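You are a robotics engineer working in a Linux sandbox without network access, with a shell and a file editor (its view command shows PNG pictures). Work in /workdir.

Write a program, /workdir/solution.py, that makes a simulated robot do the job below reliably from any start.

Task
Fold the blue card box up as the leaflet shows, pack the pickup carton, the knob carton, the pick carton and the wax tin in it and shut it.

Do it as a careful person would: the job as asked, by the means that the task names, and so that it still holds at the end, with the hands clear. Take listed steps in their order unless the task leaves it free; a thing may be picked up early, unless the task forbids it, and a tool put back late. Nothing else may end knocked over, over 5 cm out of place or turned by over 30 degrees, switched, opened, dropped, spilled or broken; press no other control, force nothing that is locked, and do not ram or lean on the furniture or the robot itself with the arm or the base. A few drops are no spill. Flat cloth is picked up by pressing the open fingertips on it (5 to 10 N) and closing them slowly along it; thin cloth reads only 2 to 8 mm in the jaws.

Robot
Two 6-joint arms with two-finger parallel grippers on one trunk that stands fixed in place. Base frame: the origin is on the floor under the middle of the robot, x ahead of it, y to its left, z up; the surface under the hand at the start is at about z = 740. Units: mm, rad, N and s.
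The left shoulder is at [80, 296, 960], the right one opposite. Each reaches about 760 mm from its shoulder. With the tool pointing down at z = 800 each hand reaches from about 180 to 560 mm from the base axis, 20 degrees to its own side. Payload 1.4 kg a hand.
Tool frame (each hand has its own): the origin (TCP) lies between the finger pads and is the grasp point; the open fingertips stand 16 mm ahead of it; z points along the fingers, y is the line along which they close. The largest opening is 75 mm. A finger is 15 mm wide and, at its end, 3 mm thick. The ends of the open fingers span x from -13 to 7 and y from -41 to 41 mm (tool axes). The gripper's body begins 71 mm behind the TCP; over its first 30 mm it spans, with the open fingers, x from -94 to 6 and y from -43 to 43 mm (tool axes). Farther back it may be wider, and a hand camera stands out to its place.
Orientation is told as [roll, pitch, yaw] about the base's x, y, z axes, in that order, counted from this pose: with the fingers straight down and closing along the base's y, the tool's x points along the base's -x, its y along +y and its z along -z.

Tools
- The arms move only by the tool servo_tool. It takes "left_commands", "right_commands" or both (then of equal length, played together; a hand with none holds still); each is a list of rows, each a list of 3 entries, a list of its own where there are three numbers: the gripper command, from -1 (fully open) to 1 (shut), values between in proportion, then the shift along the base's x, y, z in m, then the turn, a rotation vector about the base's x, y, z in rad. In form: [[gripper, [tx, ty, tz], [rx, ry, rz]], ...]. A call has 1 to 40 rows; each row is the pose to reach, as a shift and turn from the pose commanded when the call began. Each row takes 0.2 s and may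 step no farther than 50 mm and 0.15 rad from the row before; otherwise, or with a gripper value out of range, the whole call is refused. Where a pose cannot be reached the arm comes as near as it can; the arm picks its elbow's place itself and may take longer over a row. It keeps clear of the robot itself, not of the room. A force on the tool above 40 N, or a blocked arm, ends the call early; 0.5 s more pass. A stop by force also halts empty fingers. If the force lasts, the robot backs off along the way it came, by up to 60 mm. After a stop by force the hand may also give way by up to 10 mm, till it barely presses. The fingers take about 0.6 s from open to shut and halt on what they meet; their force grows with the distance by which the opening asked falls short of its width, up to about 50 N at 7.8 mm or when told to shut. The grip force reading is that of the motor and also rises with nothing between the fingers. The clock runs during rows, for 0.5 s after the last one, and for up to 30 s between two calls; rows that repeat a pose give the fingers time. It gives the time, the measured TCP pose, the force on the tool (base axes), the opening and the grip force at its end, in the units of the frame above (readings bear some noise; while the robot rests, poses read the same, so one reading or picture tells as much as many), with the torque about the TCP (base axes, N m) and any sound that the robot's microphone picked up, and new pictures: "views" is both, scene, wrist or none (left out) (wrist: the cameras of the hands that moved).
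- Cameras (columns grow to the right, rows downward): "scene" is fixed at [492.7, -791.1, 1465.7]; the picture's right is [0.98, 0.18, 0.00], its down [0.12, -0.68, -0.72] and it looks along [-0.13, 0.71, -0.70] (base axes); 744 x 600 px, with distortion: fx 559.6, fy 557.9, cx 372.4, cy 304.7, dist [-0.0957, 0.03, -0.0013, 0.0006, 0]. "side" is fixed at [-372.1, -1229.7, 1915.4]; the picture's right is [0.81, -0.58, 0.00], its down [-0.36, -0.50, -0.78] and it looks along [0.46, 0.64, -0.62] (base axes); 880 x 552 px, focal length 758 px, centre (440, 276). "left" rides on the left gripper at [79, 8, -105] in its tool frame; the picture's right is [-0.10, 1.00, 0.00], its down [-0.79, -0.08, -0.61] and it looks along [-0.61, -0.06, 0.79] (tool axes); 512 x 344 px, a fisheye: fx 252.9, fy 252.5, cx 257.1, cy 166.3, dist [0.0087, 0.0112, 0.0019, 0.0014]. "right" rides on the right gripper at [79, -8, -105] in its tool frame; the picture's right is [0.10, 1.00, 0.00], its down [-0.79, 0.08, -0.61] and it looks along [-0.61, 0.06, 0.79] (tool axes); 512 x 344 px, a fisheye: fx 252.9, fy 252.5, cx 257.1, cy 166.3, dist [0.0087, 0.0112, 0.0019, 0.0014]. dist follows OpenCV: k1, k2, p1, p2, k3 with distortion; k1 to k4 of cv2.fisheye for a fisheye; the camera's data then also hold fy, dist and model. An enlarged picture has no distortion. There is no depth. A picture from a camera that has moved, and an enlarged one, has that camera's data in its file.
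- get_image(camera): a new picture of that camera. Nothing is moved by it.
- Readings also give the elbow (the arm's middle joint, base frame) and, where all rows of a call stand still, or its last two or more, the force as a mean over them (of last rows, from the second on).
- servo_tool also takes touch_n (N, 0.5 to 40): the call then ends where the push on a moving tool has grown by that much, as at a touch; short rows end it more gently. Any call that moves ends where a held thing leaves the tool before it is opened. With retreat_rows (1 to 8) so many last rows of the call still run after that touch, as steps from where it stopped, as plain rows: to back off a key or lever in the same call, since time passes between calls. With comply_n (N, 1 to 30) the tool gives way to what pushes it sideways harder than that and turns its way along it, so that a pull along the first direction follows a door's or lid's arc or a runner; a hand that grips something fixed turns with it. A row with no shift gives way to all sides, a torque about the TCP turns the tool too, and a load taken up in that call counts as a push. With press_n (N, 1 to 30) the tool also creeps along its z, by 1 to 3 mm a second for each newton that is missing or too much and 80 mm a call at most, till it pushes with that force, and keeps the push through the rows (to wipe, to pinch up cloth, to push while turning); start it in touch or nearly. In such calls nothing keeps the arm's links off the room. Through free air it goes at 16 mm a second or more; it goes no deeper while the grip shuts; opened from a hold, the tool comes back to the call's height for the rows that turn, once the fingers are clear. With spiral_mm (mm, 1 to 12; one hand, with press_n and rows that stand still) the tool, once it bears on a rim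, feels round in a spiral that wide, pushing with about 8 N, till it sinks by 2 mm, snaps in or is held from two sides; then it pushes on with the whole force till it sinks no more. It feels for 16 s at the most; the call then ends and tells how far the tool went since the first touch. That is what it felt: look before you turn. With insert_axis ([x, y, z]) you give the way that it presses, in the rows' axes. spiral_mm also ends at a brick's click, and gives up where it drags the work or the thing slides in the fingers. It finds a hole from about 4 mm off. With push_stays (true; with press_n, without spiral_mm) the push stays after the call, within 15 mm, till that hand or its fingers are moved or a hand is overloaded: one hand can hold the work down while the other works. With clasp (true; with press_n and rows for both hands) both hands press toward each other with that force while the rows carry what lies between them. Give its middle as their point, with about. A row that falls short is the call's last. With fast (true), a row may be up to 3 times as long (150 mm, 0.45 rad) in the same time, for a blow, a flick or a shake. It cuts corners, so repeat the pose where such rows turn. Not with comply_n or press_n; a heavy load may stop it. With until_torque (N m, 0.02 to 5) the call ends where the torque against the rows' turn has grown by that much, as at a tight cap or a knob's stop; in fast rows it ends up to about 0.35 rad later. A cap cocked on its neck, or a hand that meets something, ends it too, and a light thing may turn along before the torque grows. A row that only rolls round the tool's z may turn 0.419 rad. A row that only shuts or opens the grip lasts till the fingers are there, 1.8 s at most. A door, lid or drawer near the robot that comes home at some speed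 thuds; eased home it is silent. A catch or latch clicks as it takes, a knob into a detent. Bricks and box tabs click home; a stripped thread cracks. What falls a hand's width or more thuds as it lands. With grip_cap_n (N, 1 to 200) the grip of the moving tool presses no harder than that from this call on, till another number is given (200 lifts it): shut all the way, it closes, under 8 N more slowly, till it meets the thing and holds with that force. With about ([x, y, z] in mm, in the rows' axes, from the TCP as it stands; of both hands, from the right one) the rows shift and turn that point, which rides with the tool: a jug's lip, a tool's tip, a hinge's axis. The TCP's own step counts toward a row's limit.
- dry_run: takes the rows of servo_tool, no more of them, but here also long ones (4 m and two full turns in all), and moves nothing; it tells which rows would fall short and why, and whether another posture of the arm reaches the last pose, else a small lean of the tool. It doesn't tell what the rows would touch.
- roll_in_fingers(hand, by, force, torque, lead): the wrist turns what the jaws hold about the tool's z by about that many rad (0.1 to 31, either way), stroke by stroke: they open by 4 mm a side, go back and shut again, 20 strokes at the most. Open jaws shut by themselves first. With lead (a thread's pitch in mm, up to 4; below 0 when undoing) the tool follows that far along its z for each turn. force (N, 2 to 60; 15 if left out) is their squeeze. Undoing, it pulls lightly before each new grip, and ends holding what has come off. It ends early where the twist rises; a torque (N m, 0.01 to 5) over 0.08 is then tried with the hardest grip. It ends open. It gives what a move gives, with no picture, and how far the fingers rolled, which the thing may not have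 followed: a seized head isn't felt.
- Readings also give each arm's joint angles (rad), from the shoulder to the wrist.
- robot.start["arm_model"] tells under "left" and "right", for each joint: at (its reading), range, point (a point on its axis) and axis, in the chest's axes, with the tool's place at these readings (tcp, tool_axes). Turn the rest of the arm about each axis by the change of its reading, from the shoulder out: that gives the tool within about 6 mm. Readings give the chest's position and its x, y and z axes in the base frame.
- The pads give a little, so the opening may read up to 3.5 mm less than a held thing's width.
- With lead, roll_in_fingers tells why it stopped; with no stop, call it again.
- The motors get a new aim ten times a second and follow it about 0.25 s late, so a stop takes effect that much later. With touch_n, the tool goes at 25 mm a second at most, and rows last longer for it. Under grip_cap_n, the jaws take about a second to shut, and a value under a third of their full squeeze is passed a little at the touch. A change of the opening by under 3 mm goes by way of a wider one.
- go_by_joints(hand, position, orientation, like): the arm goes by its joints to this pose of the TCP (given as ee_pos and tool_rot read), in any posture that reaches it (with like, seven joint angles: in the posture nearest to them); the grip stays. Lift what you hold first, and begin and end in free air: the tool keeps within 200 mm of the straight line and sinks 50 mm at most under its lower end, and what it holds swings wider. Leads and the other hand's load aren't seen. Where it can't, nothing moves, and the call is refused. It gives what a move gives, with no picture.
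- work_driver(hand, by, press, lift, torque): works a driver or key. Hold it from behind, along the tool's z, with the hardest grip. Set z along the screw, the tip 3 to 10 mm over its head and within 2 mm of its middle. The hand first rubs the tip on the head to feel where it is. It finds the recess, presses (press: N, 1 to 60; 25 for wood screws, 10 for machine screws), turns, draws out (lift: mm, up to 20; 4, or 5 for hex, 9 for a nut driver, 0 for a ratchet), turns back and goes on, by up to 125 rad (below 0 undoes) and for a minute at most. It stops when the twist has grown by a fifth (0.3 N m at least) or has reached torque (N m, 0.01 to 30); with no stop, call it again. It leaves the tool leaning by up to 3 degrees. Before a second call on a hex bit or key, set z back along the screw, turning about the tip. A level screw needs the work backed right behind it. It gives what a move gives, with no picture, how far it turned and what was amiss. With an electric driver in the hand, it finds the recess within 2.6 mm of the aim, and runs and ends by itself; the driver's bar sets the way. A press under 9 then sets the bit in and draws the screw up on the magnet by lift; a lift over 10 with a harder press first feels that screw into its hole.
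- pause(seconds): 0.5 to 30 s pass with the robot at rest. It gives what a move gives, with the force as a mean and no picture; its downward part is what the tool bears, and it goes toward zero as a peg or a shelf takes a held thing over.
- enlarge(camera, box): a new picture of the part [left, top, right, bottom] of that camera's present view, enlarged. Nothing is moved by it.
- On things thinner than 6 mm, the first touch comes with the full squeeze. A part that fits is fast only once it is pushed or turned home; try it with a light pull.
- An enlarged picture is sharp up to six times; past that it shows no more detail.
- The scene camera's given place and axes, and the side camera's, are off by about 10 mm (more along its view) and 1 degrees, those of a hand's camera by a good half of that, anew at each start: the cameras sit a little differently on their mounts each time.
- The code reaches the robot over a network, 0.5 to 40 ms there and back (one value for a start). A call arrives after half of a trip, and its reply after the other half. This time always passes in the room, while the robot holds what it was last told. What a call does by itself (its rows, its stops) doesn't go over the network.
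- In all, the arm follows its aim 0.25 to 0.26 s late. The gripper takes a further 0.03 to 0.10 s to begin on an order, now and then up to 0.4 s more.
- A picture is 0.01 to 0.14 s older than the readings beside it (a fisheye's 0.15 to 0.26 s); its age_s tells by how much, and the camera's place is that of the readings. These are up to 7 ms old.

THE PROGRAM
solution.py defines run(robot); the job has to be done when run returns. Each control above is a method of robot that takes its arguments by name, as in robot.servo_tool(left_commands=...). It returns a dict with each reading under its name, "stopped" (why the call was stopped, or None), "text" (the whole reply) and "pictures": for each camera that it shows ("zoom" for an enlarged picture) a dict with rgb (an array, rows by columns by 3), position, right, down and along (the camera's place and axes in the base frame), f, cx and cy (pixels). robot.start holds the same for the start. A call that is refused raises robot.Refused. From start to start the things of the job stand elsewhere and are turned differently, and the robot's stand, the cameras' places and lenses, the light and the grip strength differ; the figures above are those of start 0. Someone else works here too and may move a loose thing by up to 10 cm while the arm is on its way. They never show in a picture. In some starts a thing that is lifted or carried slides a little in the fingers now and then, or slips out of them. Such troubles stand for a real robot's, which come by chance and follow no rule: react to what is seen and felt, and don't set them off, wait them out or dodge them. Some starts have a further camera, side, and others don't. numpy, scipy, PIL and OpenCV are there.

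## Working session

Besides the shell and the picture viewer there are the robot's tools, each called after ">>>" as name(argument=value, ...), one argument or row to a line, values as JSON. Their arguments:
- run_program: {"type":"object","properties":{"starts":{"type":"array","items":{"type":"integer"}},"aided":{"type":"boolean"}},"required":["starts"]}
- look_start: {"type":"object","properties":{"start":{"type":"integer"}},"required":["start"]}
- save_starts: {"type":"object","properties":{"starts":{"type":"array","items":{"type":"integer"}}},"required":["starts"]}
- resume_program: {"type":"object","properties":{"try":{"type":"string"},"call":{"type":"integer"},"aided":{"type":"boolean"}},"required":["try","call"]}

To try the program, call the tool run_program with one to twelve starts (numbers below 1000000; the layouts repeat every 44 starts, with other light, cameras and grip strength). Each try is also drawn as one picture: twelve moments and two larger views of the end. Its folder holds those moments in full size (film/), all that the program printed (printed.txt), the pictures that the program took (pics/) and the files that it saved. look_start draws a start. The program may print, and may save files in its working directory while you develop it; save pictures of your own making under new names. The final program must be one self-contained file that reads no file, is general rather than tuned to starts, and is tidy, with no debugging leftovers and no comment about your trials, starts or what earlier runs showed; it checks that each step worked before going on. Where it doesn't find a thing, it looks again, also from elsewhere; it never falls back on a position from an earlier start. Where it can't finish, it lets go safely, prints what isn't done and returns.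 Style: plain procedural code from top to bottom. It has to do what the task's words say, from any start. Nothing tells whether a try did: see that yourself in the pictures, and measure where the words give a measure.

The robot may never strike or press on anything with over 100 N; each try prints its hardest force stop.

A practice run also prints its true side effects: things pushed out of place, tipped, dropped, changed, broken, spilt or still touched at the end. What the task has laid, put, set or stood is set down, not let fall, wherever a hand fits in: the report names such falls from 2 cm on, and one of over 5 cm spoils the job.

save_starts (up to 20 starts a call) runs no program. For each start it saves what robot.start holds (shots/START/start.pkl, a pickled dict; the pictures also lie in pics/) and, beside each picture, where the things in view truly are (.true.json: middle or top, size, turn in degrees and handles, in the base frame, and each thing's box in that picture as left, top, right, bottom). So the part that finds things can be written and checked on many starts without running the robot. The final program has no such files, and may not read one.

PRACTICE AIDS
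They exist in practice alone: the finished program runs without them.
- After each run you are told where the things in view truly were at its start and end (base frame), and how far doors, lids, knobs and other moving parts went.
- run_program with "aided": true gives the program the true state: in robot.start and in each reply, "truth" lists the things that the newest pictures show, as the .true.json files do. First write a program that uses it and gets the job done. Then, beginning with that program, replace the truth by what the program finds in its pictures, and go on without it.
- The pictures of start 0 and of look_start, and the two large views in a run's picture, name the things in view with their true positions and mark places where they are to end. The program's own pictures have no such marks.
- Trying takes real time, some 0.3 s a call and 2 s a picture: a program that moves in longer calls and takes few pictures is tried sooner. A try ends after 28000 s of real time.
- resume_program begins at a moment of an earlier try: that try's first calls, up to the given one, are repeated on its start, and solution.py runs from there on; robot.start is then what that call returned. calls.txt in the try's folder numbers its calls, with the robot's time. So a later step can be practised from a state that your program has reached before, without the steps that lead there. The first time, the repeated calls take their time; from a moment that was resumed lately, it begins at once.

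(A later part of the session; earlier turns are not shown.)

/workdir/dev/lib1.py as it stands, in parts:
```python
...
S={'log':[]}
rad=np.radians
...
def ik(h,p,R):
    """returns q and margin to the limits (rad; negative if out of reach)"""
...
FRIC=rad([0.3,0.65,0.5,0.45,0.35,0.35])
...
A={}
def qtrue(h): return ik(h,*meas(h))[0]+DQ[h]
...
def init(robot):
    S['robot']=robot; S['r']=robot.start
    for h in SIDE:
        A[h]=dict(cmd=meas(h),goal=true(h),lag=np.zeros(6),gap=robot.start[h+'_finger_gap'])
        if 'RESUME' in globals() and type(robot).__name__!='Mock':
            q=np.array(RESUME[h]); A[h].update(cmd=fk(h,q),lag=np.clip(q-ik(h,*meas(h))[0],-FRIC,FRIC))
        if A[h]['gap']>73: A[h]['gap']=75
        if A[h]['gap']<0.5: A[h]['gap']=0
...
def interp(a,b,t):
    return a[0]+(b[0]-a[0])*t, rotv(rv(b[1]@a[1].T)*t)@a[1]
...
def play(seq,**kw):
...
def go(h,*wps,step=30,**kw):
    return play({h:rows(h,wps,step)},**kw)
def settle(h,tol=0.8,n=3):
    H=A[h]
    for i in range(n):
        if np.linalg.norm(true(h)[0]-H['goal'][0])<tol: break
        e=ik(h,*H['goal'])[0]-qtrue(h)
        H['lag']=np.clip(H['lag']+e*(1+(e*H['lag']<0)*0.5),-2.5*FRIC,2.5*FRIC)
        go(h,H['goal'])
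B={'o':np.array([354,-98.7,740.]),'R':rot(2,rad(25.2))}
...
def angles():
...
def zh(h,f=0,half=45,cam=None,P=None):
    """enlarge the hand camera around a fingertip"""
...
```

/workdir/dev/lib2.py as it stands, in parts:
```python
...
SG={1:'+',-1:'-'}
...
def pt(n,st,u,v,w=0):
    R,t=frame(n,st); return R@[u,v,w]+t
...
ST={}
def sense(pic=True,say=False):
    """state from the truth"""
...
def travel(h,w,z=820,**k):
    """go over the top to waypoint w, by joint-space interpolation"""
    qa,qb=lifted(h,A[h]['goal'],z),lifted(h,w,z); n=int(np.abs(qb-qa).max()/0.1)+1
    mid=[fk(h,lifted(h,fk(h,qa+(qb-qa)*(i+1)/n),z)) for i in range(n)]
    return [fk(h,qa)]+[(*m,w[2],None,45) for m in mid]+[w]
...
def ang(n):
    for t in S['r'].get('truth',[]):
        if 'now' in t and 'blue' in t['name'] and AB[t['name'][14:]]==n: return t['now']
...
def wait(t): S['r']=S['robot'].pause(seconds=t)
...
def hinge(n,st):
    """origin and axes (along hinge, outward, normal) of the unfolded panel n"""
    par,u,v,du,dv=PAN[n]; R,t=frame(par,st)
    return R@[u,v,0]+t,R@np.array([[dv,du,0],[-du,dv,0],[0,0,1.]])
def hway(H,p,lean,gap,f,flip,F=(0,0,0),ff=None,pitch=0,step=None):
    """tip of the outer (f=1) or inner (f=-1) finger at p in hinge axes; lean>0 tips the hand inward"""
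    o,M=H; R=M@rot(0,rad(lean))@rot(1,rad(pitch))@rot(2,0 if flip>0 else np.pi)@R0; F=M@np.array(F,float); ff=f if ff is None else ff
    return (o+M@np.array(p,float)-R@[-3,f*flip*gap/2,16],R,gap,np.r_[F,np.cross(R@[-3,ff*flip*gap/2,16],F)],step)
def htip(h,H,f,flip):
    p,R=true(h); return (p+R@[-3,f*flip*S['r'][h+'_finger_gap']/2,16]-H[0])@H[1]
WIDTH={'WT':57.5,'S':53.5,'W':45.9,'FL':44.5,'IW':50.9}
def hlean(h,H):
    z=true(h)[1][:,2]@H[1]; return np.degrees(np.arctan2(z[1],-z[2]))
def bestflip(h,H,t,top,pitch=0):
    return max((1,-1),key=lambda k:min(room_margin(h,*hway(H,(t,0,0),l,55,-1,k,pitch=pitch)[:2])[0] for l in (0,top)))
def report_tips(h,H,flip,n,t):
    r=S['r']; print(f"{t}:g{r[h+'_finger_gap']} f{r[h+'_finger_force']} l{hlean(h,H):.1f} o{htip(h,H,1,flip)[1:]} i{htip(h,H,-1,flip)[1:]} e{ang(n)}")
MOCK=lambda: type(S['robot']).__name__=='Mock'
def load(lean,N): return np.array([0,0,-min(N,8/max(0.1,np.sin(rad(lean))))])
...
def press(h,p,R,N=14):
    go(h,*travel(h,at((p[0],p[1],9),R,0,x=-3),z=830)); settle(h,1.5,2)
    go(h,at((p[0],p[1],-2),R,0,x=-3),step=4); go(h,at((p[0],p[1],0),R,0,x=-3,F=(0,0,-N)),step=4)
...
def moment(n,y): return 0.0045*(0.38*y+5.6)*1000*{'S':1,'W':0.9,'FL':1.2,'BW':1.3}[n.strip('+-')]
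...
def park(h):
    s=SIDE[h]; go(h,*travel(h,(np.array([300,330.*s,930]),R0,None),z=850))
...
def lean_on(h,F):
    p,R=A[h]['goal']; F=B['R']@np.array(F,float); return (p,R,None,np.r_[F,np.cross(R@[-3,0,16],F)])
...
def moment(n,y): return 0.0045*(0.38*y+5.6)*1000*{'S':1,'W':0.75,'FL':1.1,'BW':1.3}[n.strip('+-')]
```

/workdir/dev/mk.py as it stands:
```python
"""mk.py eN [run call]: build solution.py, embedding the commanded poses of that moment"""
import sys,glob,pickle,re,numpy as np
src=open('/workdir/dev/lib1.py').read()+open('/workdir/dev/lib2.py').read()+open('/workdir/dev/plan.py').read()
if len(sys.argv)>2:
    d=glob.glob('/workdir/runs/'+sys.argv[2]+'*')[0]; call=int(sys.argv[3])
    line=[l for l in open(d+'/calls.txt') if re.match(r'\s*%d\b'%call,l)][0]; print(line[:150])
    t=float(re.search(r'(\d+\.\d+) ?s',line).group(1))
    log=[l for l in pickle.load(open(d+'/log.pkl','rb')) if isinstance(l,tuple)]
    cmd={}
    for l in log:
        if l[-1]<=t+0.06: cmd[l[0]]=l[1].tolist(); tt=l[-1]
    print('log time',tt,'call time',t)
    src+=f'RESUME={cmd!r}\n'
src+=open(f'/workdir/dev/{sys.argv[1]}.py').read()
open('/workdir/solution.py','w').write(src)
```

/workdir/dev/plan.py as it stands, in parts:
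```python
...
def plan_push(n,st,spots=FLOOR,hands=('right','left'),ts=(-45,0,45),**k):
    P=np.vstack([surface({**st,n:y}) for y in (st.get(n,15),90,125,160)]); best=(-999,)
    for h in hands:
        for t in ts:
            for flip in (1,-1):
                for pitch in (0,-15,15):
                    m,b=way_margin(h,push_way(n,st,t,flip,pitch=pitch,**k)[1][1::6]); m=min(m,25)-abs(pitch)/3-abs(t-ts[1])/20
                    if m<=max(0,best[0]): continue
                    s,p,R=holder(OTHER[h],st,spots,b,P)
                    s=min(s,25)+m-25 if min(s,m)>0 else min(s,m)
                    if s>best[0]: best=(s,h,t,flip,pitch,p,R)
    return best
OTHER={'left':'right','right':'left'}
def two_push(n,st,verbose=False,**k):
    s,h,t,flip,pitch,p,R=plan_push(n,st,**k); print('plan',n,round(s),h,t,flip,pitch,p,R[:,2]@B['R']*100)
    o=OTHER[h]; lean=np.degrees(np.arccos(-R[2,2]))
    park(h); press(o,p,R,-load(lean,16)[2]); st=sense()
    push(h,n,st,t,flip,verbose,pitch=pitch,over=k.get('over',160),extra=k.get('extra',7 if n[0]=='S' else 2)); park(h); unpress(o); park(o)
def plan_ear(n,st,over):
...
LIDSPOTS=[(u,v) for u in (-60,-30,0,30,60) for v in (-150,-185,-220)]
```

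```bash
cd /workdir; cat >> dev/lib2.py <<'EOF'
def lift(h,n,st,t,top=35,N=21,P=4.5,past=5,pitch=0,hold=2,verbose=False,flip=None):
    """pinch-roll: leaves the flat panel raised a little"""
    width=WIDTH[n.strip('+-')]; H=hinge(n,st); e=width+4; a=-2.6; flip=flip or bestflip(h,H,t,top,pitch)
    pr=lambda t:report_tips(h,H,flip,n,t)
    w=lambda p,a,g,f,**k:hway(H,p,a,g,f,flip,pitch=pitch,**k)
    K=[(0,0,0),(0,0,.3),(0,0,.6),(0,-.3,1),(.3,-.6,1),(.7,-.8,1),(1.2,-1,1),(1.8,-1,1)][max(0,int((width-past+3.4*8-75)/3.4+1)):]
    g=width-past+3.4*len(K)
    go(h,*travel(h,w((t,e,40),a,g,1),z=830),w((t,e,5.5),a,g,1)); settle(h)
    if ang(n) is None: zh(h,flip,40)
    go(h,w((t,e,-6),a,g,1),step=4)
    go(h,w((t,e,-3),a,g,1,F=(0,0,-N),ff=0),step=3); l0=hlean(h,H)+np.degrees(3/g)
    if verbose: pr('down')
    for i,(rise,ff,k) in enumerate(K):
        g-=3.4; e=max(e-1.5,width)
        if rise and not MOCK(): a+=np.clip(l0-np.degrees(3/g)+rise-hlean(h,H),-0.5,1.2)
        go(h,w((t,e,-3),a,g,1,F=(0,-P*k,-N),ff=ff))
        if verbose: pr(i)
    v=0 if MOCK() else htip(h,H,-1,flip)[1]-3
    wp=lambda a,g,z=-1.5,N=N,dv=0,P=P: w((t,v+dv,z),a,g,-1,F=load(a,N)+[0,-P*np.interp(a,(10,35),(1,.5)),0])
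    W_=[wp(x,g,dv=3*np.cos(rad(x))) for x in np.linspace(a,top,12)[1:]]
    if verbose:
        for i in (0,2,4): go(h,*W_[i:i+2],step=4); pr('roll')
        W_=W_[6:]
    go(h,*W_,step=4); pr('top')
    wait(hold)
    if not MOCK(): v=htip(h,H,-1,flip)[1]
    g0=min(75,width+14)
    go(h,wp(top,g0,N=6,P=0),wp(top,g0,3,0,-2,0),step=8); go(h,wp(top,g0,50,0,-5,0))
EOF
cat > dev/e20.py <<'EOF'
def run(robot):
    init(robot); h='left'; st=sense(False)
    if MOCK(): ST.update(x=385,y=4,th=0); park('right'); park('left')
    ST.update({'FW':90,'WT':88,'IW':92,'FE+':90,'FE-':90,'S+':90,'S-':90,'BE+':57,'BE-':74}); st=sense(say=True)
    for s in (1,-1):
        n='W'+SG[s]
        t=float((pt('LID',st,0,-222)-hinge(n,st)[0])@hinge(n,st)[1][:,0])
        lift('right',n,st,t,top=36,verbose=s>0); st=sense()
        if st.get(n,0)>8 or MOCK(): two_push(n,st,s>0,spots=LIDSPOTS,ts=(t-15,t,t+15),over=153); st=sense()
    lift('right','FL',st,0,top=38); st=sense()
    if st.get('FL',0)>8 or MOCK(): two_push('FL',st,spots=LIDSPOTS,over=168); st=sense(say=True)
EOF
python3 dev/mk.py e20 053 233; python3 dev/mock.py | grep -E 'plan|mock|tight|LIMIT|Error'
```

```text
233 438.5 s enlarge

log time 438.5 call time 438.5
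plan W+ 24 right 222.0 1 0 (-60, -150) [ 22.4 -12.9 -96.6]
plan W- 19 right -237.0 -1 0 (30, -150) [ 23.5 -40.7 -88.3]
plan FL 24 right 0 -1 0 (0, -150) [ -0.  -25.9 -96.6]
mock ok 119 calls 196 s
tight (call: arms, body) {24: (3, 50), 48: (-1, 53)}
```

>>> resume_program(
  try="053_start0",
  call=233,
  aided=true,
)

```text
start 0: the program ran to its end; ended at 480 s after 32 calls; force stops 1, the hardest at 40 N; side effects: order box lid is still touched; picture: runs/056_start0/film.png
truly, at the start (base frame, mm): blue card box middle [354.0, -99.0, 741.0], turned -155.0 degrees; pickup carton middle [388.0, 181.0, 753.0], turned -76.0 degrees; blue card box inside top [355.0, -100.0, 743.0], turned -155.0 degrees; knob carton middle [244.0, 146.0, 752.0], turned -35.0 degrees; pick carton middle [293.0, 256.0, 749.0], turned 123.0 degrees; wax tin middle [518.0, 220.0, 749.0], turned 92.0 degrees; blue card box right front ear middle [192.0, -56.0, 741.0], turned to -0.0 degrees (shut 90.0, open 0.0); blue card box right side middle [238.0, -153.0, 741.0], turned to -0.0 degrees (shut 90.0, open 0.0); blue card box front wall middle [308.0, -1.0, 741.0], turned to -0.0 degrees (shut 90.0, open 0.0); blue card box wall top middle [295.0, 26.0, 741.0], turned to 0.0 degrees (shut 90.0, open 0.0); new roller middle [338.0, 360.0, 758.0], turned -70.0 degrees; blue card box inner wall middle [283.0, 53.0, 741.0], turned to 0.0 degrees (shut 90.0, open 0.0); blue card box right back ear middle [284.0, -250.0, 741.0], turned to 0.0 degrees (shut 90.0, open 0.0); blue card box back wall middle [400.0, -196.0, 741.0], turned to -0.0 degrees (shut 90.0, open 0.0); crank middle [353.0, 485.0, 805.0], turned -90.0 degrees; blue card box left front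 ear middle [424.0, 53.0, 741.0], turned to -0.0 degrees (shut 90.0, open 0.0)
truly, at the end (base frame, mm): blue card box middle [386.0, 4.0, 742.0], turned 179.0 degrees; pickup carton middle [388.0, 181.0, 753.0], turned -76.0 degrees; blue card box inside top [386.0, 3.0, 743.0], turned 179.0 degrees; knob carton middle [244.0, 146.0, 752.0], turned -35.0 degrees; pick carton middle [293.0, 256.0, 749.0], turned 123.0 degrees; wax tin middle [518.0, 220.0, 749.0], turned 92.0 degrees; blue card box right lid wing middle [266.0, -209.0, 742.0], turned to 1.2 degrees (shut 90.0, open 0.0); blue card box lid middle [384.0, -207.0, 741.0], turned to 0.0 degrees (shut 90.0, open 0.0); blue card box right back ear middle [312.0, -81.0, 768.0], turned to 74.3 degrees (shut 90.0, open 0.0); blue card box lid flap middle [382.0, -305.0, 742.0], turned to 0.4 degrees (shut 90.0, open 0.0); blue card box back wall middle [385.0, -104.0, 742.0], turned to -0.0 degrees (shut 90.0, open 0.0); new roller middle [338.0, 360.0, 758.0], turned -70.0 degrees; crank middle [353.0, 485.0, 805.0], turned -90.0 degrees; blue card box right side middle [285.0, 6.0, 768.0], turned to 89.6 degrees (shut 90.0, open 0.0); blue card box left back ear middle [462.0, -91.0, 768.0], turned to 57.0 degrees (shut 90.0, open 0.0); red thumb nut middle [353.0, 520.0, 813.0], turned -90.0 degrees
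truly, parts that move: blue card box right front ear turns from 90 (shut) to 0 (open) degrees: -0 at the start, -0 to -0 on the way, -0 at the end; blue card box right side turns from 90 (shut) to 0 (open) degrees: -0 at the start, -0 to 89.6 on the way, 89.6 at the end; blue card box front wall turns from 90 (shut) to 0 (open) degrees: -0 at the start, -0 to -0 on the way, -0 at the end; blue card box wall top turns from 90 (shut) to 0 (open) degrees: 0 at the start, 0 to 0 on the way, 0 at the end; blue card box inner wall turns from 90 (shut) to 0 (open) degrees: 0 at the start, 0 to 0 on the way, 0 at the end; blue card box right back ear turns from 90 (shut) to 0 (open) degrees: 0 at the start, 0 to 74.4 on the way, 74.3 at the end; blue card box back wall turns from 90 (shut) to 0 (open) degrees: -0 at the start, -0.2 to 0.1 on the way, -0 at the end; blue card box left front ear turns from 90 (shut) to 0 (open) degrees: -0 at the start, -0 to -0 on the way, -0 at the end
ST x=385 y=4 FW=90 WT=88 IW=92 FE+=90 FE-=90 S+=90 S-=90 BE+=57 BE-=74
down:g68.2 f0.0 l-2.3 o[51.9 -5.4] i[-16.2  -2.7] e0.1
0:g66.1 f4.4 l-2.3 o[51.  -5.5] i[-15.1  -2.9] e0.1
1:g61.8 f3.1 l-2.7 o[47.1 -5.7] i[-14.6  -2.8] e0.1
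2:g57.8 f0.0 l-3.3 o[44.2 -6.1] i[-13.5  -2.8] e0.0
3:g55.6 f4.4 l-3.6 o[42.5 -6.9] i[-13.   -3.4] e0.1
4:g51.8 f5.9 l-3.1 o[40.8 -6.7] i[-10.9  -4. ] e1.0
5:g51.4 f19.0 l-3.1 o[40.5 -6.9] i[-10.8  -4.2] e1.1
6:g44.5 f2.9 l-2.2 o[38.5 -5.5] i[-6.  -3.8] e1.1
7:g44.2 f14.1 l-2.3 o[40.2 -4.7] i[-3.9 -3. ] e0.7
roll:g44.1 f13.8 l5.5 o[36.1  0.7] i[-7.8 -3.5] e9.2
roll:g43.9 f12.4 l12.0 o[34.1  5.5] i[-8.8 -3.6] e15.8
roll:g40.4 f0.1 l18.1 o[29.2  9.2] i[-9.2 -3.4] e0.6
top:g40.4 f0.0 l35.4 o[25.3 22.6] i[-7.7 -0.8] e0.6
TEXT stopped in row 1 (right hand): the force on the tool passed its limit at 40 N (the readings are from after the stop); the commande
```

```bash
cd /workdir; python3 - <<'EOF'
s=open('dev/lib2.py').read()
s=s.replace("        for i in (0,2,4): go(h,*W_[i:i+2],step=4); pr('roll')\n        W_=W_[6:]","        zh(h,flip,12); zh(h,-flip,12)\n        for i in range(7):\n            go(h,W_[i],step=4); pr('roll')\n            if i in(2,3,4,5): zh(h,flip,12); zh(h,-flip,12)\n        W_=W_[7:]")
open('dev/lib2.py','w').write(s)
EOF
cat > dev/e21.py <<'EOF'
def run(robot):
    init(robot); h='left'; st=sense(False)
    if MOCK(): ST.update(x=385,y=4,th=0); park('right'); park('left')
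    ST.update({'FW':90,'WT':88,'IW':92,'FE+':90,'FE-':90,'S+':90,'S-':90,'BE+':57,'BE-':74}); st=sense(say=True)
    lift('right','W+',st,222,top=36,N=17,P=2,verbose=True); st=sense()
EOF
python3 dev/mk.py e21 053 233; python3 dev/mock.py | grep -E 'plan|mock|tight|LIMIT|Error'
```

```text
233 438.5 s enlarge

log time 438.5 call time 438.5
mock ok 26 calls 29 s
tight (call: arms, body) {}
```

>>> resume_program(
  try="053_start0",
  call=233,
  aided=true,
)

```text
start 0: the program ran to its end; ended at 470 s after 47 calls; force stops 0; side effects: none; picture: runs/057_start0/film.png
truly, at the start (base frame, mm): blue card box middle [354.0, -99.0, 741.0], turned -155.0 degrees; pickup carton middle [388.0, 181.0, 753.0], turned -76.0 degrees; blue card box inside top [355.0, -100.0, 743.0], turned -155.0 degrees; knob carton middle [244.0, 146.0, 752.0], turned -35.0 degrees; pick carton middle [293.0, 256.0, 749.0], turned 123.0 degrees; wax tin middle [518.0, 220.0, 749.0], turned 92.0 degrees; blue card box right front ear middle [192.0, -56.0, 741.0], turned to -0.0 degrees (shut 90.0, open 0.0); blue card box right side middle [238.0, -153.0, 741.0], turned to -0.0 degrees (shut 90.0, open 0.0); blue card box front wall middle [308.0, -1.0, 741.0], turned to -0.0 degrees (shut 90.0, open 0.0); blue card box wall top middle [295.0, 26.0, 741.0], turned to 0.0 degrees (shut 90.0, open 0.0); new roller middle [338.0, 360.0, 758.0], turned -70.0 degrees; blue card box inner wall middle [283.0, 53.0, 741.0], turned to 0.0 degrees (shut 90.0, open 0.0); blue card box right back ear middle [284.0, -250.0, 741.0], turned to 0.0 degrees (shut 90.0, open 0.0); blue card box back wall middle [400.0, -196.0, 741.0], turned to -0.0 degrees (shut 90.0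, open 0.0); crank middle [353.0, 485.0, 805.0], turned -90.0 degrees; blue card box left front ear middle [424.0, 53.0, 741.0], turned to -0.0 degrees (shut 90.0, open 0.0)
truly, at the end (base frame, mm): blue card box middle [386.0, 4.0, 742.0], turned 179.0 degrees; pickup carton middle [388.0, 181.0, 753.0], turned -76.0 degrees; blue card box inside top [386.0, 2.0, 743.0], turned 179.0 degrees; knob carton middle [244.0, 146.0, 752.0], turned -35.0 degrees; pick carton middle [293.0, 256.0, 749.0], turned 123.0 degrees; wax tin middle [518.0, 220.0, 749.0], turned 92.0 degrees; blue card box left lid wing middle [499.0, -212.0, 747.0], turned to 17.0 degrees (shut 90.0, open 0.0); blue card box lid middle [383.0, -207.0, 741.0], turned to 0.0 degrees (shut 90.0, open 0.0); blue card box left back ear middle [461.0, -91.0, 768.0], turned to 56.9 degrees (shut 90.0, open 0.0); blue card box lid flap middle [381.0, -306.0, 742.0], turned to 0.2 degrees (shut 90.0, open 0.0); blue card box back wall middle [384.0, -104.0, 742.0], turned to -0.0 degrees (shut 90.0, open 0.0); new roller middle [338.0, 360.0, 758.0], turned -70.0 degrees; crank middle [353.0, 485.0, 805.0], turned -90.0 degrees; red thumb nut middle [353.0, 520.0, 813.0], turned -90.0 degrees; blue card box right back ear middle [311.0, -81.0, 768.0], turned to 74.4 degrees (shut 90.0, open 0.0); small black nut middle [376.0, 487.0, 779.0], turned -90.0 degrees
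truly, parts that move: blue card box right front ear turns from 90 (shut) to 0 (open) degrees: -0 at the start, -0 to -0 on the way, -0 at the end; blue card box right side turns from 90 (shut) to 0 (open) degrees: -0 at the start, -0 to -0 on the way, -0 at the end; blue card box front wall turns from 90 (shut) to 0 (open) degrees: -0 at the start, -0 to -0 on the way, -0 at the end; blue card box wall top turns from 90 (shut) to 0 (open) degrees: 0 at the start, 0 to 0 on the way, 0 at the end; blue card box inner wall turns from 90 (shut) to 0 (open) degrees: 0 at the start, 0 to 0 on the way, 0 at the end; blue card box right back ear turns from 90 (shut) to 0 (open) degrees: 0 at the start, 0 to 74.4 on the way, 74.4 at the end; blue card box back wall turns from 90 (shut) to 0 (open) degrees: -0 at the start, -0.1 to 0.1 on the way, -0 at the end; blue card box left front ear turns from 90 (shut) to 0 (open) degrees: -0 at the start, -0 to -0 on the way, -0 at the end
ST x=385 y=4 FW=90 WT=88 IW=92 FE+=90 FE-=90 S+=90 S-=90 BE+=57 BE-=74
down:g68.1 f0.0 l-2.3 o[52.  -4.9] i[-16.1  -2.2] e0.1
0:g65.5 f2.3 l-2.3 o[50.8 -5. ] i[-14.7  -2.4] e0.1
1:g61.6 f0.8 l-2.6 o[48.2 -5. ] i[-13.3  -2.3] e0.1
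2:g58.3 f3.6 l-2.7 o[46.5 -5. ] i[-11.8  -2.3] e0.1
3:g54.4 f0.4 l-3.1 o[45.1 -5.1] i[-9.2 -2.1] e0.1
4:g52.9 f7.6 l-2.8 o[46. -5.] i[-6.9 -2.4] e0.2
5:g48.9 f4.6 l-2.8 o[44.6 -5. ] i[-4.3 -2.6] e0.6
6:g45.1 f5.2 l-2.6 o[43.7 -4.7] i[-1.4 -2.7] e1.2
7:g43.4 f11.0 l-2.3 o[43.3 -4.3] i[-0.  -2.6] e1.7
roll:g43.2 f10.6 l2.2 o[41.9 -0.3] i[-1.2 -2. ] e6.3
roll:g43.0 f9.6 l5.4 o[40.9  2.4] i[-1.9 -1.7] e9.7
roll:g43.0 f9.3 l8.5 o[39.6  5. ] i[-2.9 -1.4] e12.9
roll:g42.9 f9.1 l12.3 o[38.5  7.5] i[-3.4 -1.6] e16.7
roll:g42.8 f8.6 l15.1 o[37.5  9.5] i[-3.8 -1.6] e19.5
roll:g42.8 f8.6 l18.3 o[36.  11.5] i[-4.6 -1.9] e22.8
roll:g42.6 f7.3 l21.7 o[34.6 14.1] i[-4.9 -1.7] e26.1
top:g42.0 f4.0 l35.5 o[29.9 24.3] i[-4.3 -0.1] e39.5
```

```bash
cd /workdir; python3 dev/mont.py last '*zoom' 4 380 0.6 -11:-1
```

```text
/workdir/runs/057_start0 10
```

View /tmp/m.png

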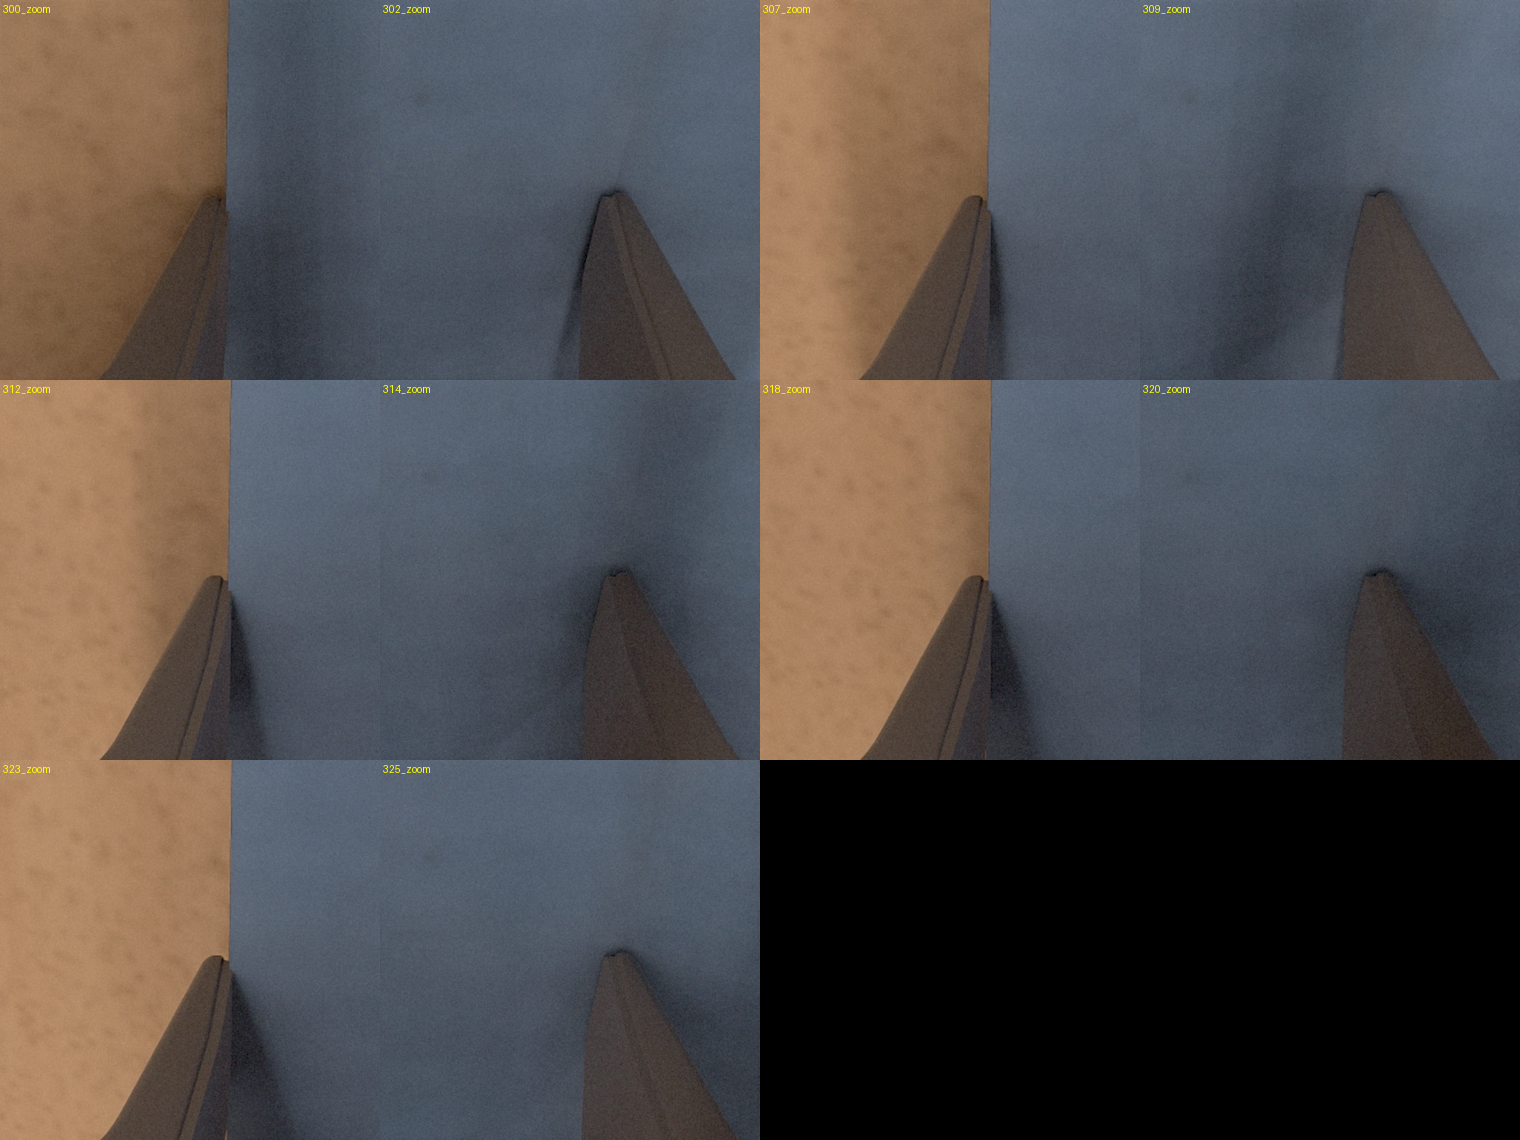

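```bash
cd /workdir; cat >> dev/lib2.py <<'EOF'
def push_way(n,st,t,flip,over=160,lean=0,pitch=0,g=30,extra=7,P=6.5):
    H=hinge(n,st); w=WIDTH[n.strip('+-')]; y0=st.get(n,0)
    def wp(y,load=1,clear=0,up=0,down=0):
        c,s=np.cos(rad(y)),np.sin(rad(y)); M=moment(n,y)*load
        if y<90:
            p=np.array([t,w*c+1.5*s+clear,max(-1.5,w*s-1.5*c-np.interp(y,(22,45,90),(0,9,17)))+up]); k=np.interp(y,(20,55),(1,0))
            F=k*np.array([0,-P,0.5*M/w])*load+(1-k)*np.array([0,-M/w/max(s,.5),0])
        else:
            r=np.interp(y,(90,115,over),(w-17,w-23,w-15)); p=np.array([t,r*c+1.5*s+clear,r*s-1.5*c+up]); F=M/r*np.array([0,-s*np.interp(y,(110,over),(.9,.6)),c])+[0,0,-load*np.interp(y,(135,160),(0,extra))]
        return hway(H,p,lean+np.interp(y,(10,50),(-8,0)),np.interp(y,(25,80),(w+14,g)),1,flip,F=F+[0,0,-down],pitch=pitch)
    back=0.62*(over-9)-12
    return ([wp(0,0,7,60),wp(0,0,7,8)],[wp(0,0,7,-2),wp(0,0,7,-1,4),wp(0,0.3,0,-1,4),wp(0,1,0,-1,3)]+[wp(y) for y in np.r_[0,5,10,16,np.linspace(22,over,16)]],
            [wp(y,0) for y in np.linspace(over,back,7)[1:]]+[wp(back,0,0,45)])
def push(h,n,st,t,flip=None,verbose=False,hold=4,**k):
    a,b,c=push_way(n,st,t,flip,**k); H=hinge(n,st); pr=lambda t:report_tips(h,H,flip,n,t)
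    go(h,*travel(h,a[0],z=830),a[1]); settle(h,1.5,2)
    if ang(n) is None: zh(h,flip,40)
    if verbose:
        for i,j in zip((0,2,4,6,8,11,14,17,20),(2,4,6,8,11,14,17,20,24)): go(h,*b[i:j],step=6); pr(j)
    else: go(h,*b[:4],step=6); go(h,*b[4:],step=8)
    for i in range(3):
        e=ik(h,*A[h]['goal'])[0]-qtrue(h); A[h]['lag']=np.clip(A[h]['lag']+e,-3*FRIC,3*FRIC); go(h,b[-1])
        if i==2: pr('over')
    wait(hold); go(h,*c,step=15); print('done',angles())
EOF
python3 - <<'EOF'
s=open('/workdir/dev/plan.py').read()
s=s.replace("[1][1::6]); m=min(m,25)","[1][3::5]); m=min(m,25)")
s=s.replace("park(h); press(o,p,R,-load(lean,16)[2]); st=sense()\n    push(","park(h); press(o,p,R,-load(lean,18)[2]); st=sense()\n    go(o,lean_on(o,load(lean,18)+2.5*hinge(n,st)[1][:,1]@B['R']))\n    push(")
open('/workdir/dev/plan.py','w').write(s)
EOF
cat > dev/e20.py <<'EOF'
def run(robot):
    init(robot); h='left'; st=sense(False)
    if MOCK(): ST.update(x=385,y=4,th=0); park('right'); park('left')
    ST.update({'FW':90,'WT':88,'IW':92,'FE+':90,'FE-':90,'S+':90,'S-':90,'BE+':57,'BE-':74}); st=sense(say=True)
    for s in (1,-1):
        n='W'+SG[s]
        t=float((pt('LID',st,0,-215)-hinge(n,st)[0])@hinge(n,st)[1][:,0])
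        two_push(n,st,s>0,spots=LIDSPOTS,ts=(t-15,t,t+15),over=153); st=sense()
    two_push('FL',st,spots=LIDSPOTS,over=168); st=sense(say=True)
EOF
python3 dev/mk.py e20 053 233; python3 dev/mock.py | grep -E 'plan|mock|tight|LIMIT|Error'
```

```text
233 438.5 s enlarge

log time 438.5 call time 438.5
plan W+ 24 right 215.0 1 0 (-60, -150) [ 22.4 -12.9 -96.6]
plan W- 18 right -230.0 -1 -15 (0, -150) [ 12.9 -22.4 -96.6]
plan FL 24 right 0 -1 0 (0, -150) [ -0.  -25.9 -96.6]
mock ok 69 calls 130 s
tight (call: arms, body) {4: (2, 50), 28: (-1, 53)}
```

>>> resume_program(
  try="053_start0",
  call=233,
  aided=true,
)

```text
start 0: the program ran to its end; ended at 586 s after 77 calls; force stops 0; side effects: none; picture: runs/058_start0/film.png
truly, at the start (base frame, mm): blue card box middle [354.0, -99.0, 741.0], turned -155.0 degrees; pickup carton middle [388.0, 181.0, 753.0], turned -76.0 degrees; blue card box inside top [355.0, -100.0, 743.0], turned -155.0 degrees; knob carton middle [244.0, 146.0, 752.0], turned -35.0 degrees; pick carton middle [293.0, 256.0, 749.0], turned 123.0 degrees; wax tin middle [518.0, 220.0, 749.0], turned 92.0 degrees; blue card box right front ear middle [192.0, -56.0, 741.0], turned to -0.0 degrees (shut 90.0, open 0.0); blue card box right side middle [238.0, -153.0, 741.0], turned to -0.0 degrees (shut 90.0, open 0.0); blue card box front wall middle [308.0, -1.0, 741.0], turned to -0.0 degrees (shut 90.0, open 0.0); blue card box wall top middle [295.0, 26.0, 741.0], turned to 0.0 degrees (shut 90.0, open 0.0); new roller middle [338.0, 360.0, 758.0], turned -70.0 degrees; blue card box inner wall middle [283.0, 53.0, 741.0], turned to 0.0 degrees (shut 90.0, open 0.0); blue card box right back ear middle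 [284.0, -250.0, 741.0], turned to 0.0 degrees (shut 90.0, open 0.0); blue card box back wall middle [400.0, -196.0, 741.0], turned to -0.0 degrees (shut 90.0, open 0.0); crank middle [353.0, 485.0, 805.0], turned -90.0 degrees; blue card box left front ear middle [424.0, 53.0, 741.0], turned to -0.0 degrees (shut 90.0, open 0.0)
truly, at the end (base frame, mm): blue card box middle [387.0, 2.0, 742.0], turned 179.0 degrees; pickup carton middle [388.0, 181.0, 753.0], turned -76.0 degrees; blue card box inside top [387.0, 0.0, 743.0], turned 179.0 degrees; knob carton middle [244.0, 146.0, 752.0], turned -35.0 degrees; pick carton middle [293.0, 256.0, 749.0], turned 123.0 degrees; wax tin middle [518.0, 220.0, 749.0], turned 92.0 degrees; new roller middle [338.0, 360.0, 758.0], turned -70.0 degrees; crank middle [353.0, 485.0, 805.0], turned -90.0 degrees; blue card box lid flap middle [382.0, -308.0, 742.0], turned to 0.5 degrees (shut 90.0, open 0.0); red thumb nut middle [353.0, 520.0, 813.0], turned -90.0 degrees; small black nut middle [376.0, 487.0, 779.0], turned -90.0 degrees; blue card box right lid wing middle [266.0, -211.0, 742.0], turned to 0.3 degrees (shut 90.0, open 0.0); white spacer middle [353.0, 520.0, 802.0], turned -93.0 degrees; brass guide roller middle [376.0, 487.0, 767.0], turned -90.0 degrees; blue card box lid middle [384.0, -210.0, 741.0], turned to 0.0 degrees (shut 90.0, open 0.0); rusty roller middle [353.0, 520.0, 778.0], turned -90.0 degrees
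truly, parts that move: blue card box right front ear turns from 90 (shut) to 0 (open) degrees: -0 at the start, -0 to -0 on the way, -0 at the end; blue card box right side turns from 90 (shut) to 0 (open) degrees: -0 at the start, -0 to 89.6 on the way, 89.5 at the end; blue card box front wall turns from 90 (shut) to 0 (open) degrees: -0 at the start, -0 to -0 on the way, -0 at the end; blue card box wall top turns from 90 (shut) to 0 (open) degrees: 0 at the start, 0 to 93 on the way, 92.9 at the end; blue card box inner wall turns from 90 (shut) to 0 (open) degrees: 0 at the start, 0 to 86.3 on the way, 86.3 at the end; blue card box right back ear turns from 90 (shut) to 0 (open) degrees: 0 at the start, 0 to 74.5 on the way, 74.4 at the end; blue card box back wall turns from 90 (shut) to 0 (open) degrees: -0 at the start, -0.1 to 0.1 on the way, -0.1 at the end; blue card box left front ear turns from 90 (shut) to 0 (open) degrees: -0 at the start, -0 to -0 on the way, -0 at the end
ST x=385 y=4 FW=90 WT=88 IW=92 FE+=90 FE-=90 S+=90 S-=90 BE+=57 BE-=74
plan W+ 24 right 215.0 1 0 (-60, -150) [ 22.6 -12.5 -96.6]
2:g59.5 f0.0 l-8.4 o[49.3 -3.8] i[-9.6  4.9] e0.1
4:g60.1 f3.2 l-8.8 o[40.9 -3.8] i[-18.5   5.4] e0.1
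6:g60.3 f3.3 l-8.7 o[40.9 -2.9] i[-18.7   6.2] e0.1
8:g59.5 f0.0 l-12.8 o[13.6  1.8] i[-44.4  14.9] e0.4
11:g52.0 f0.1 l-10.6 o[-5.9 10.9] i[-57.   20.4] e0.4
14:g37.9 f0.0 l-5.4 o[-7.2 19. ] i[-44.9  22.5] e0.4
17:g30.0 f0.1 l-8.1 o[-40.3  17.7] i[-70.  22.] e0.4
20:g30.0 f0.0 l-12.3 o[-72.7   3.6] i[-102.   10.] e0.4
24:g29.8 f0.0 l-8.6 o[-70.   -0.5] i[-99.5   4. ] e0.4
over:g30.0 f0.1 l-4.3 o[-46.    6.5] i[-75.9   8.7] e0.4
done | box[ 2. -1.  2.] 0 t0 BE-74.5 BE+56.8 S-89.6 S+89.6 IW86.2
plan W- 18 right -229.99999999999997 -1 -15 (0, -150) [ 13.3 -22.2 -96.6]
over:g30.1 f0.0 l-1.9 o[-36.6  10.9] i[-66.7  11.9] e0.2
done | BE-74.4 BE+56.8 S-89.5 S+89.5 IW86.3
plan FL 24 right 0 -1 0 (0, -150) [  0.5 -25.9 -96.6]
over:g30.1 f0.0 l-2.6 o[-37.1   0.1] i[-67.2   1.5] e0.5
done | BE+56.9 BE-74.4 S+89.5 S-89.5 IW86.3
ST x=387 y=2 FW=90 WT=88 IW=86 FE+=90 FE-=90 S+=90 S-=90 BE+=57 BE-=74
```

```bash
cd /workdir; cat > dev/e22.py <<'EOF'
def run(robot):
    init(robot); h='right'; st=sense(False)
    if MOCK(): ST.update(x=385,y=4,th=0); park('right'); park('left')
    ST.update({'FW':90,'WT':88,'IW':92,'FE+':90,'FE-':90,'S+':90,'S-':90,'BE+':57,'BE-':74}); st=sense()
    n='W+'; t=215; s,h,t,flip,pitch,p,R=plan_push(n,st,spots=LIDSPOTS,ts=(200,215,230),over=153); o=OTHER[h]
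    park(h); press(o,p,R,18); st=sense(); H=hinge(n,st); w=45.9
    go(o,lean_on(o,np.array([4,0,-18])))
    pr=lambda t:report_tips(h,H,flip,n,t)
    for lean,P in ((-3.5,6.5),(-3.5,9),(-3.5,11)):
        wp=lambda v,z,P=0,N=0:hway(H,(t,v,z),lean,70,1,flip,F=(0,-P,-N))
        go(h,*travel(h,wp(w+7,30),z=790),wp(w+7,6)); settle(h,1.5,2)
        if ang(n) is None: zh(h,flip,40)
        go(h,wp(w+7,-3.5),wp(w+7,-2.5,0,4),wp(w,-2.5,2,4),wp(w,-2.5,P,3),step=6); pr('on')
        for z in (-1,1,3,5,8,12,17):
            go(h,wp(np.sqrt(w*w-(z+1.5)**2),z,P,-2.5),step=6); pr(z)
            if z>2 and (ang(n) or 0)<0.6 and not MOCK(): break
        go(h,wp(w,30),step=10)
        if z==17: break
EOF
python3 dev/mk.py e22 053 233; python3 dev/mock.py | grep -E 'plan|mock|tight|LIMIT|Error'
```

```text
233 438.5 s enlarge

log time 438.5 call time 438.5
mock ok 21 calls 32 s
tight (call: arms, body) {4: (2, 50)}
```

>>> resume_program(
  try="053_start0",
  call=233,
  aided=true,
)

```text
start 0: the program ran to its end; ended at 490 s after 43 calls; force stops 0; side effects: order box lid is still touched; picture: runs/059_start0/film.png
truly, at the start (base frame, mm): blue card box middle [354.0, -99.0, 741.0], turned -155.0 degrees; pickup carton middle [388.0, 181.0, 753.0], turned -76.0 degrees; blue card box inside top [355.0, -100.0, 743.0], turned -155.0 degrees; knob carton middle [244.0, 146.0, 752.0], turned -35.0 degrees; pick carton middle [293.0, 256.0, 749.0], turned 123.0 degrees; wax tin middle [518.0, 220.0, 749.0], turned 92.0 degrees; blue card box right front ear middle [192.0, -56.0, 741.0], turned to -0.0 degrees (shut 90.0, open 0.0); blue card box right side middle [238.0, -153.0, 741.0], turned to -0.0 degrees (shut 90.0, open 0.0); blue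 card box front wall middle [308.0, -1.0, 741.0], turned to -0.0 degrees (shut 90.0, open 0.0); blue card box wall top middle [295.0, 26.0, 741.0], turned to 0.0 degrees (shut 90.0, open 0.0); new roller middle [338.0, 360.0, 758.0], turned -70.0 degrees; blue card box inner wall middle [283.0, 53.0, 741.0], turned to 0.0 degrees (shut 90.0, open 0.0); blue card box right back ear middle [284.0, -250.0, 741.0], turned to 0.0 degrees (shut 90.0, open 0.0); blue card box back wall middle [400.0, -196.0, 741.0], turned to -0.0 degrees (shut 90.0, open 0.0); crank middle [353.0, 485.0, 805.0], turned -90.0 degrees; blue card box left front ear middle [424.0, 53.0, 741.0], turned to -0.0 degrees (shut 90.0, open 0.0)
truly, at the end (base frame, mm): blue card box middle [391.0, 0.0, 742.0], turned 177.0 degrees; pickup carton middle [388.0, 181.0, 753.0], turned -76.0 degrees; blue card box inside top [391.0, -2.0, 743.0], turned 177.0 degrees; knob carton middle [244.0, 146.0, 752.0], turned -35.0 degrees; pick carton middle [293.0, 256.0, 749.0], turned 123.0 degrees; wax tin middle [518.0, 220.0, 749.0], turned 92.0 degrees; blue card box left lid wing middle [496.0, -221.0, 742.0], turned to -0.0 degrees (shut 90.0, open 0.0); blue card box right back ear middle [313.0, -82.0, 768.0], turned to 74.5 degrees (shut 90.0, open 0.0); blue card box back wall middle [385.0, -108.0, 741.0], turned to -0.1 degrees (shut 90.0, open 0.0); blue card box right lid wing middle [261.0, -208.0, 742.0], turned to 0.3 degrees (shut 90.0, open 0.0); blue card box lid middle [379.0, -211.0, 741.0], turned to 0.1 degrees (shut 90.0, open 0.0); blue card box left back ear middle [462.0, -99.0, 768.0], turned to 56.8 degrees (shut 90.0, open 0.0); blue card box right side middle [289.0, 5.0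, 768.0], turned to 89.6 degrees (shut 90.0, open 0.0); blue card box lid flap middle [373.0, -310.0, 742.0], turned to 0.0 degrees (shut 90.0, open 0.0); blue card box left side middle [492.0, -6.0, 768.0], turned to 89.5 degrees (shut 90.0, open 0.0); blue card box inner wall middle [395.0, 74.0, 768.0], turned to 86.3 degrees (shut 90.0, open 0.0)
truly, parts that move: blue card box right front ear turns from 90 (shut) to 0 (open) degrees: -0 at the start, -0 to -0 on the way, -0 at the end; blue card box right side turns from 90 (shut) to 0 (open) degrees: -0 at the start, -0 to 89.6 on the way, 89.6 at the end; blue card box front wall turns from 90 (shut) to 0 (open) degrees: -0 at the start, -0 to -0 on the way, -0 at the end; blue card box wall top turns from 90 (shut) to 0 (open) degrees: 0 at the start, 0 to 0 on the way, 0 at the end; blue card box inner wall turns from 90 (shut) to 0 (open) degrees: 0 at the start, 0 to 86.3 on the way, 86.3 at the end; blue card box right back ear turns from 90 (shut) to 0 (open) degrees: 0 at the start, 0 to 74.5 on the way, 74.5 at the end; blue card box back wall turns from 90 (shut) to 0 (open) degrees: -0 at the start, -0.1 to 0.1 on the way, -0.1 at the end; blue card box left front ear turns from 90 (shut) to 0 (open) degrees: -0 at the start, -0 to -0 on the way, -0 at the end
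on:g70.6 f2.4 l-4.4 o[40.5 -3.7] i[-29.9   1.7] e0.1
-1:g70.8 f3.3 l-4.4 o[40.5 -2.9] i[-30.1   2.5] e0.2
1:g70.8 f3.1 l-4.3 o[40.8 -0.2] i[-29.8   5.1] e3.4
3:g70.8 f2.8 l-4.3 o[40.6  2.4] i[-30.    7.7] e6.8
5:g70.8 f3.1 l-4.3 o[40.   3.6] i[-30.6   8.9] e8.7
8:g70.2 f0.1 l-9.6 o[13.9  2.4] i[-55.3  14.2] e0.0
on:g71.0 f4.2 l-4.6 o[39.2 -4.2] i[-31.6   1.5] e0.0
-1:g71.0 f3.5 l-4.6 o[39.4 -3.4] i[-31.4   2.3] e0.0
1:g71.0 f3.4 l-4.5 o[39.5 -0.2] i[-31.3   5.4] e4.0
3:g71.0 f3.6 l-4.5 o[39.   1.7] i[-31.7   7.3] e6.6
5:g71.0 f4.3 l-4.5 o[39.   2.7] i[-31.8   8.3] e7.3
8:g71.0 f3.8 l-4.6 o[38.7  4.7] i[-32.   10.5] e10.3
12:g70.2 f0.0 l-15.4 o[-16.4   4. ] i[-84.   22.7] e-0.0
on:g71.1 f4.2 l-5.1 o[37.  -4.8] i[-33.8   1.5] e0.0
-1:g71.2 f4.6 l-5.0 o[37.6 -2.6] i[-33.3   3.6] e1.2
1:g71.2 f5.4 l-5.0 o[37.7 -0.6] i[-33.3   5.6] e3.5
3:g71.1 f4.5 l-5.0 o[37.3  1.1] i[-33.5   7.3] e5.5
5:g71.2 f4.7 l-5.3 o[36.6  2.7] i[-34.3   9.3] e7.7
8:g71.2 f4.6 l-5.3 o[35.8  5.1] i[-35.1  11.7] e10.4
12:g71.2 f4.9 l-5.3 o[34.5  8.2] i[-36.4  14.8] e14.5
17:g70.2 f0.1 l-21.8 o[-47.8   9.4] i[-112.9   35.6] e-0.0
```

```bash
cd /workdir; cat >> dev/lib2.py <<'EOF'
def lift(h,n,st,t,top=35,N=18,P=5,cap=8,back=8,pitch=0,hold=2,verbose=False,flip=None):
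    """pinch-roll: leaves the flat panel raised a little"""
    width=WIDTH[n.strip('+-')]; H=hinge(n,st); e=width+6; g=e+back; a=-np.degrees(3/g); flip=flip or bestflip(h,H,t,top,pitch)
    pr=lambda t:report_tips(h,H,flip,n,t)
    w=lambda p,a,g,f,**k:hway(H,p,a,g,f,flip,pitch=pitch,**k)
    shut=lambda x:(x[0],x[1],0,x[3])
    go(h,*travel(h,w((t,e,40),a,g,1),z=830),w((t,e,5.5),a,g,1)); settle(h)
    if ang(n) is None: zh(h,flip,40)
    go(h,w((t,e,-6),a,g,1),step=4)
    go(h,w((t,e,-2),a,g,1,F=(0,0,-N),ff=0),step=3)
    if verbose: pr('down')
    go(h,w((t,e,-2),a,g,1,F=(0,-P,-N),ff=-.5),step=3)
    if verbose: pr('side')
    g=e+back-7; A[h]['gap']=0
    play({h:[shut(w((t,width,-2),a,g,1,F=(0,-P,-N),ff=-.5))]*6},grip_cap_n=cap); pr('shut')
    g=S['r'][h+'_finger_gap'] if not MOCK() else g; v=width-g-3
    wp=lambda a,g,z=-.5,N=N,dv=0,P=P: w((t,v+dv,z),a,g,-1,F=load(a,N)+[0,-P*np.interp(a,(15,35),(1,.3)),0])
    W_=[shut(wp(x,g,dv=3*np.cos(rad(x)))) for x in np.linspace(a,top,12)[1:]]
    if verbose:
        for i in (0,2,4,6): go(h,*W_[i:i+2],step=4); pr('roll')
        W_=W_[8:]
    go(h,*W_,step=4); pr('top')
    wait(hold)
    g0=min(75,width+16); A[h]['gap']=g0
    go(h,wp(top,g0,N=6,P=0),wp(top,g0,3,0,-2,0),step=8,grip_cap_n=200); go(h,wp(top,g0,50,0,-5,0))
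EOF
cat > dev/e21.py <<'EOF'
def run(robot):
    init(robot); h='left'; st=sense(False)
    if MOCK(): ST.update(x=385,y=4,th=0); park('right'); park('left')
    ST.update({'FW':90,'WT':88,'IW':92,'FE+':90,'FE-':90,'S+':90,'S-':90,'BE+':57,'BE-':74}); st=sense()
    lift('right','W+',st,222,top=36,verbose=True); st=sense()
    lift('right','W-',st,-222,top=36,verbose=True); st=sense()
    lift('right','FL',st,0,top=36,verbose=True); st=sense(say=True)
EOF
python3 dev/mk.py e21 053 233; python3 dev/mock.py | grep -E 'plan|mock|tight|LIMIT|Error'
```

```text
233 438.5 s enlarge

log time 438.5 call time 438.5
mock ok 48 calls 73 s
tight (call: arms, body) {}
```

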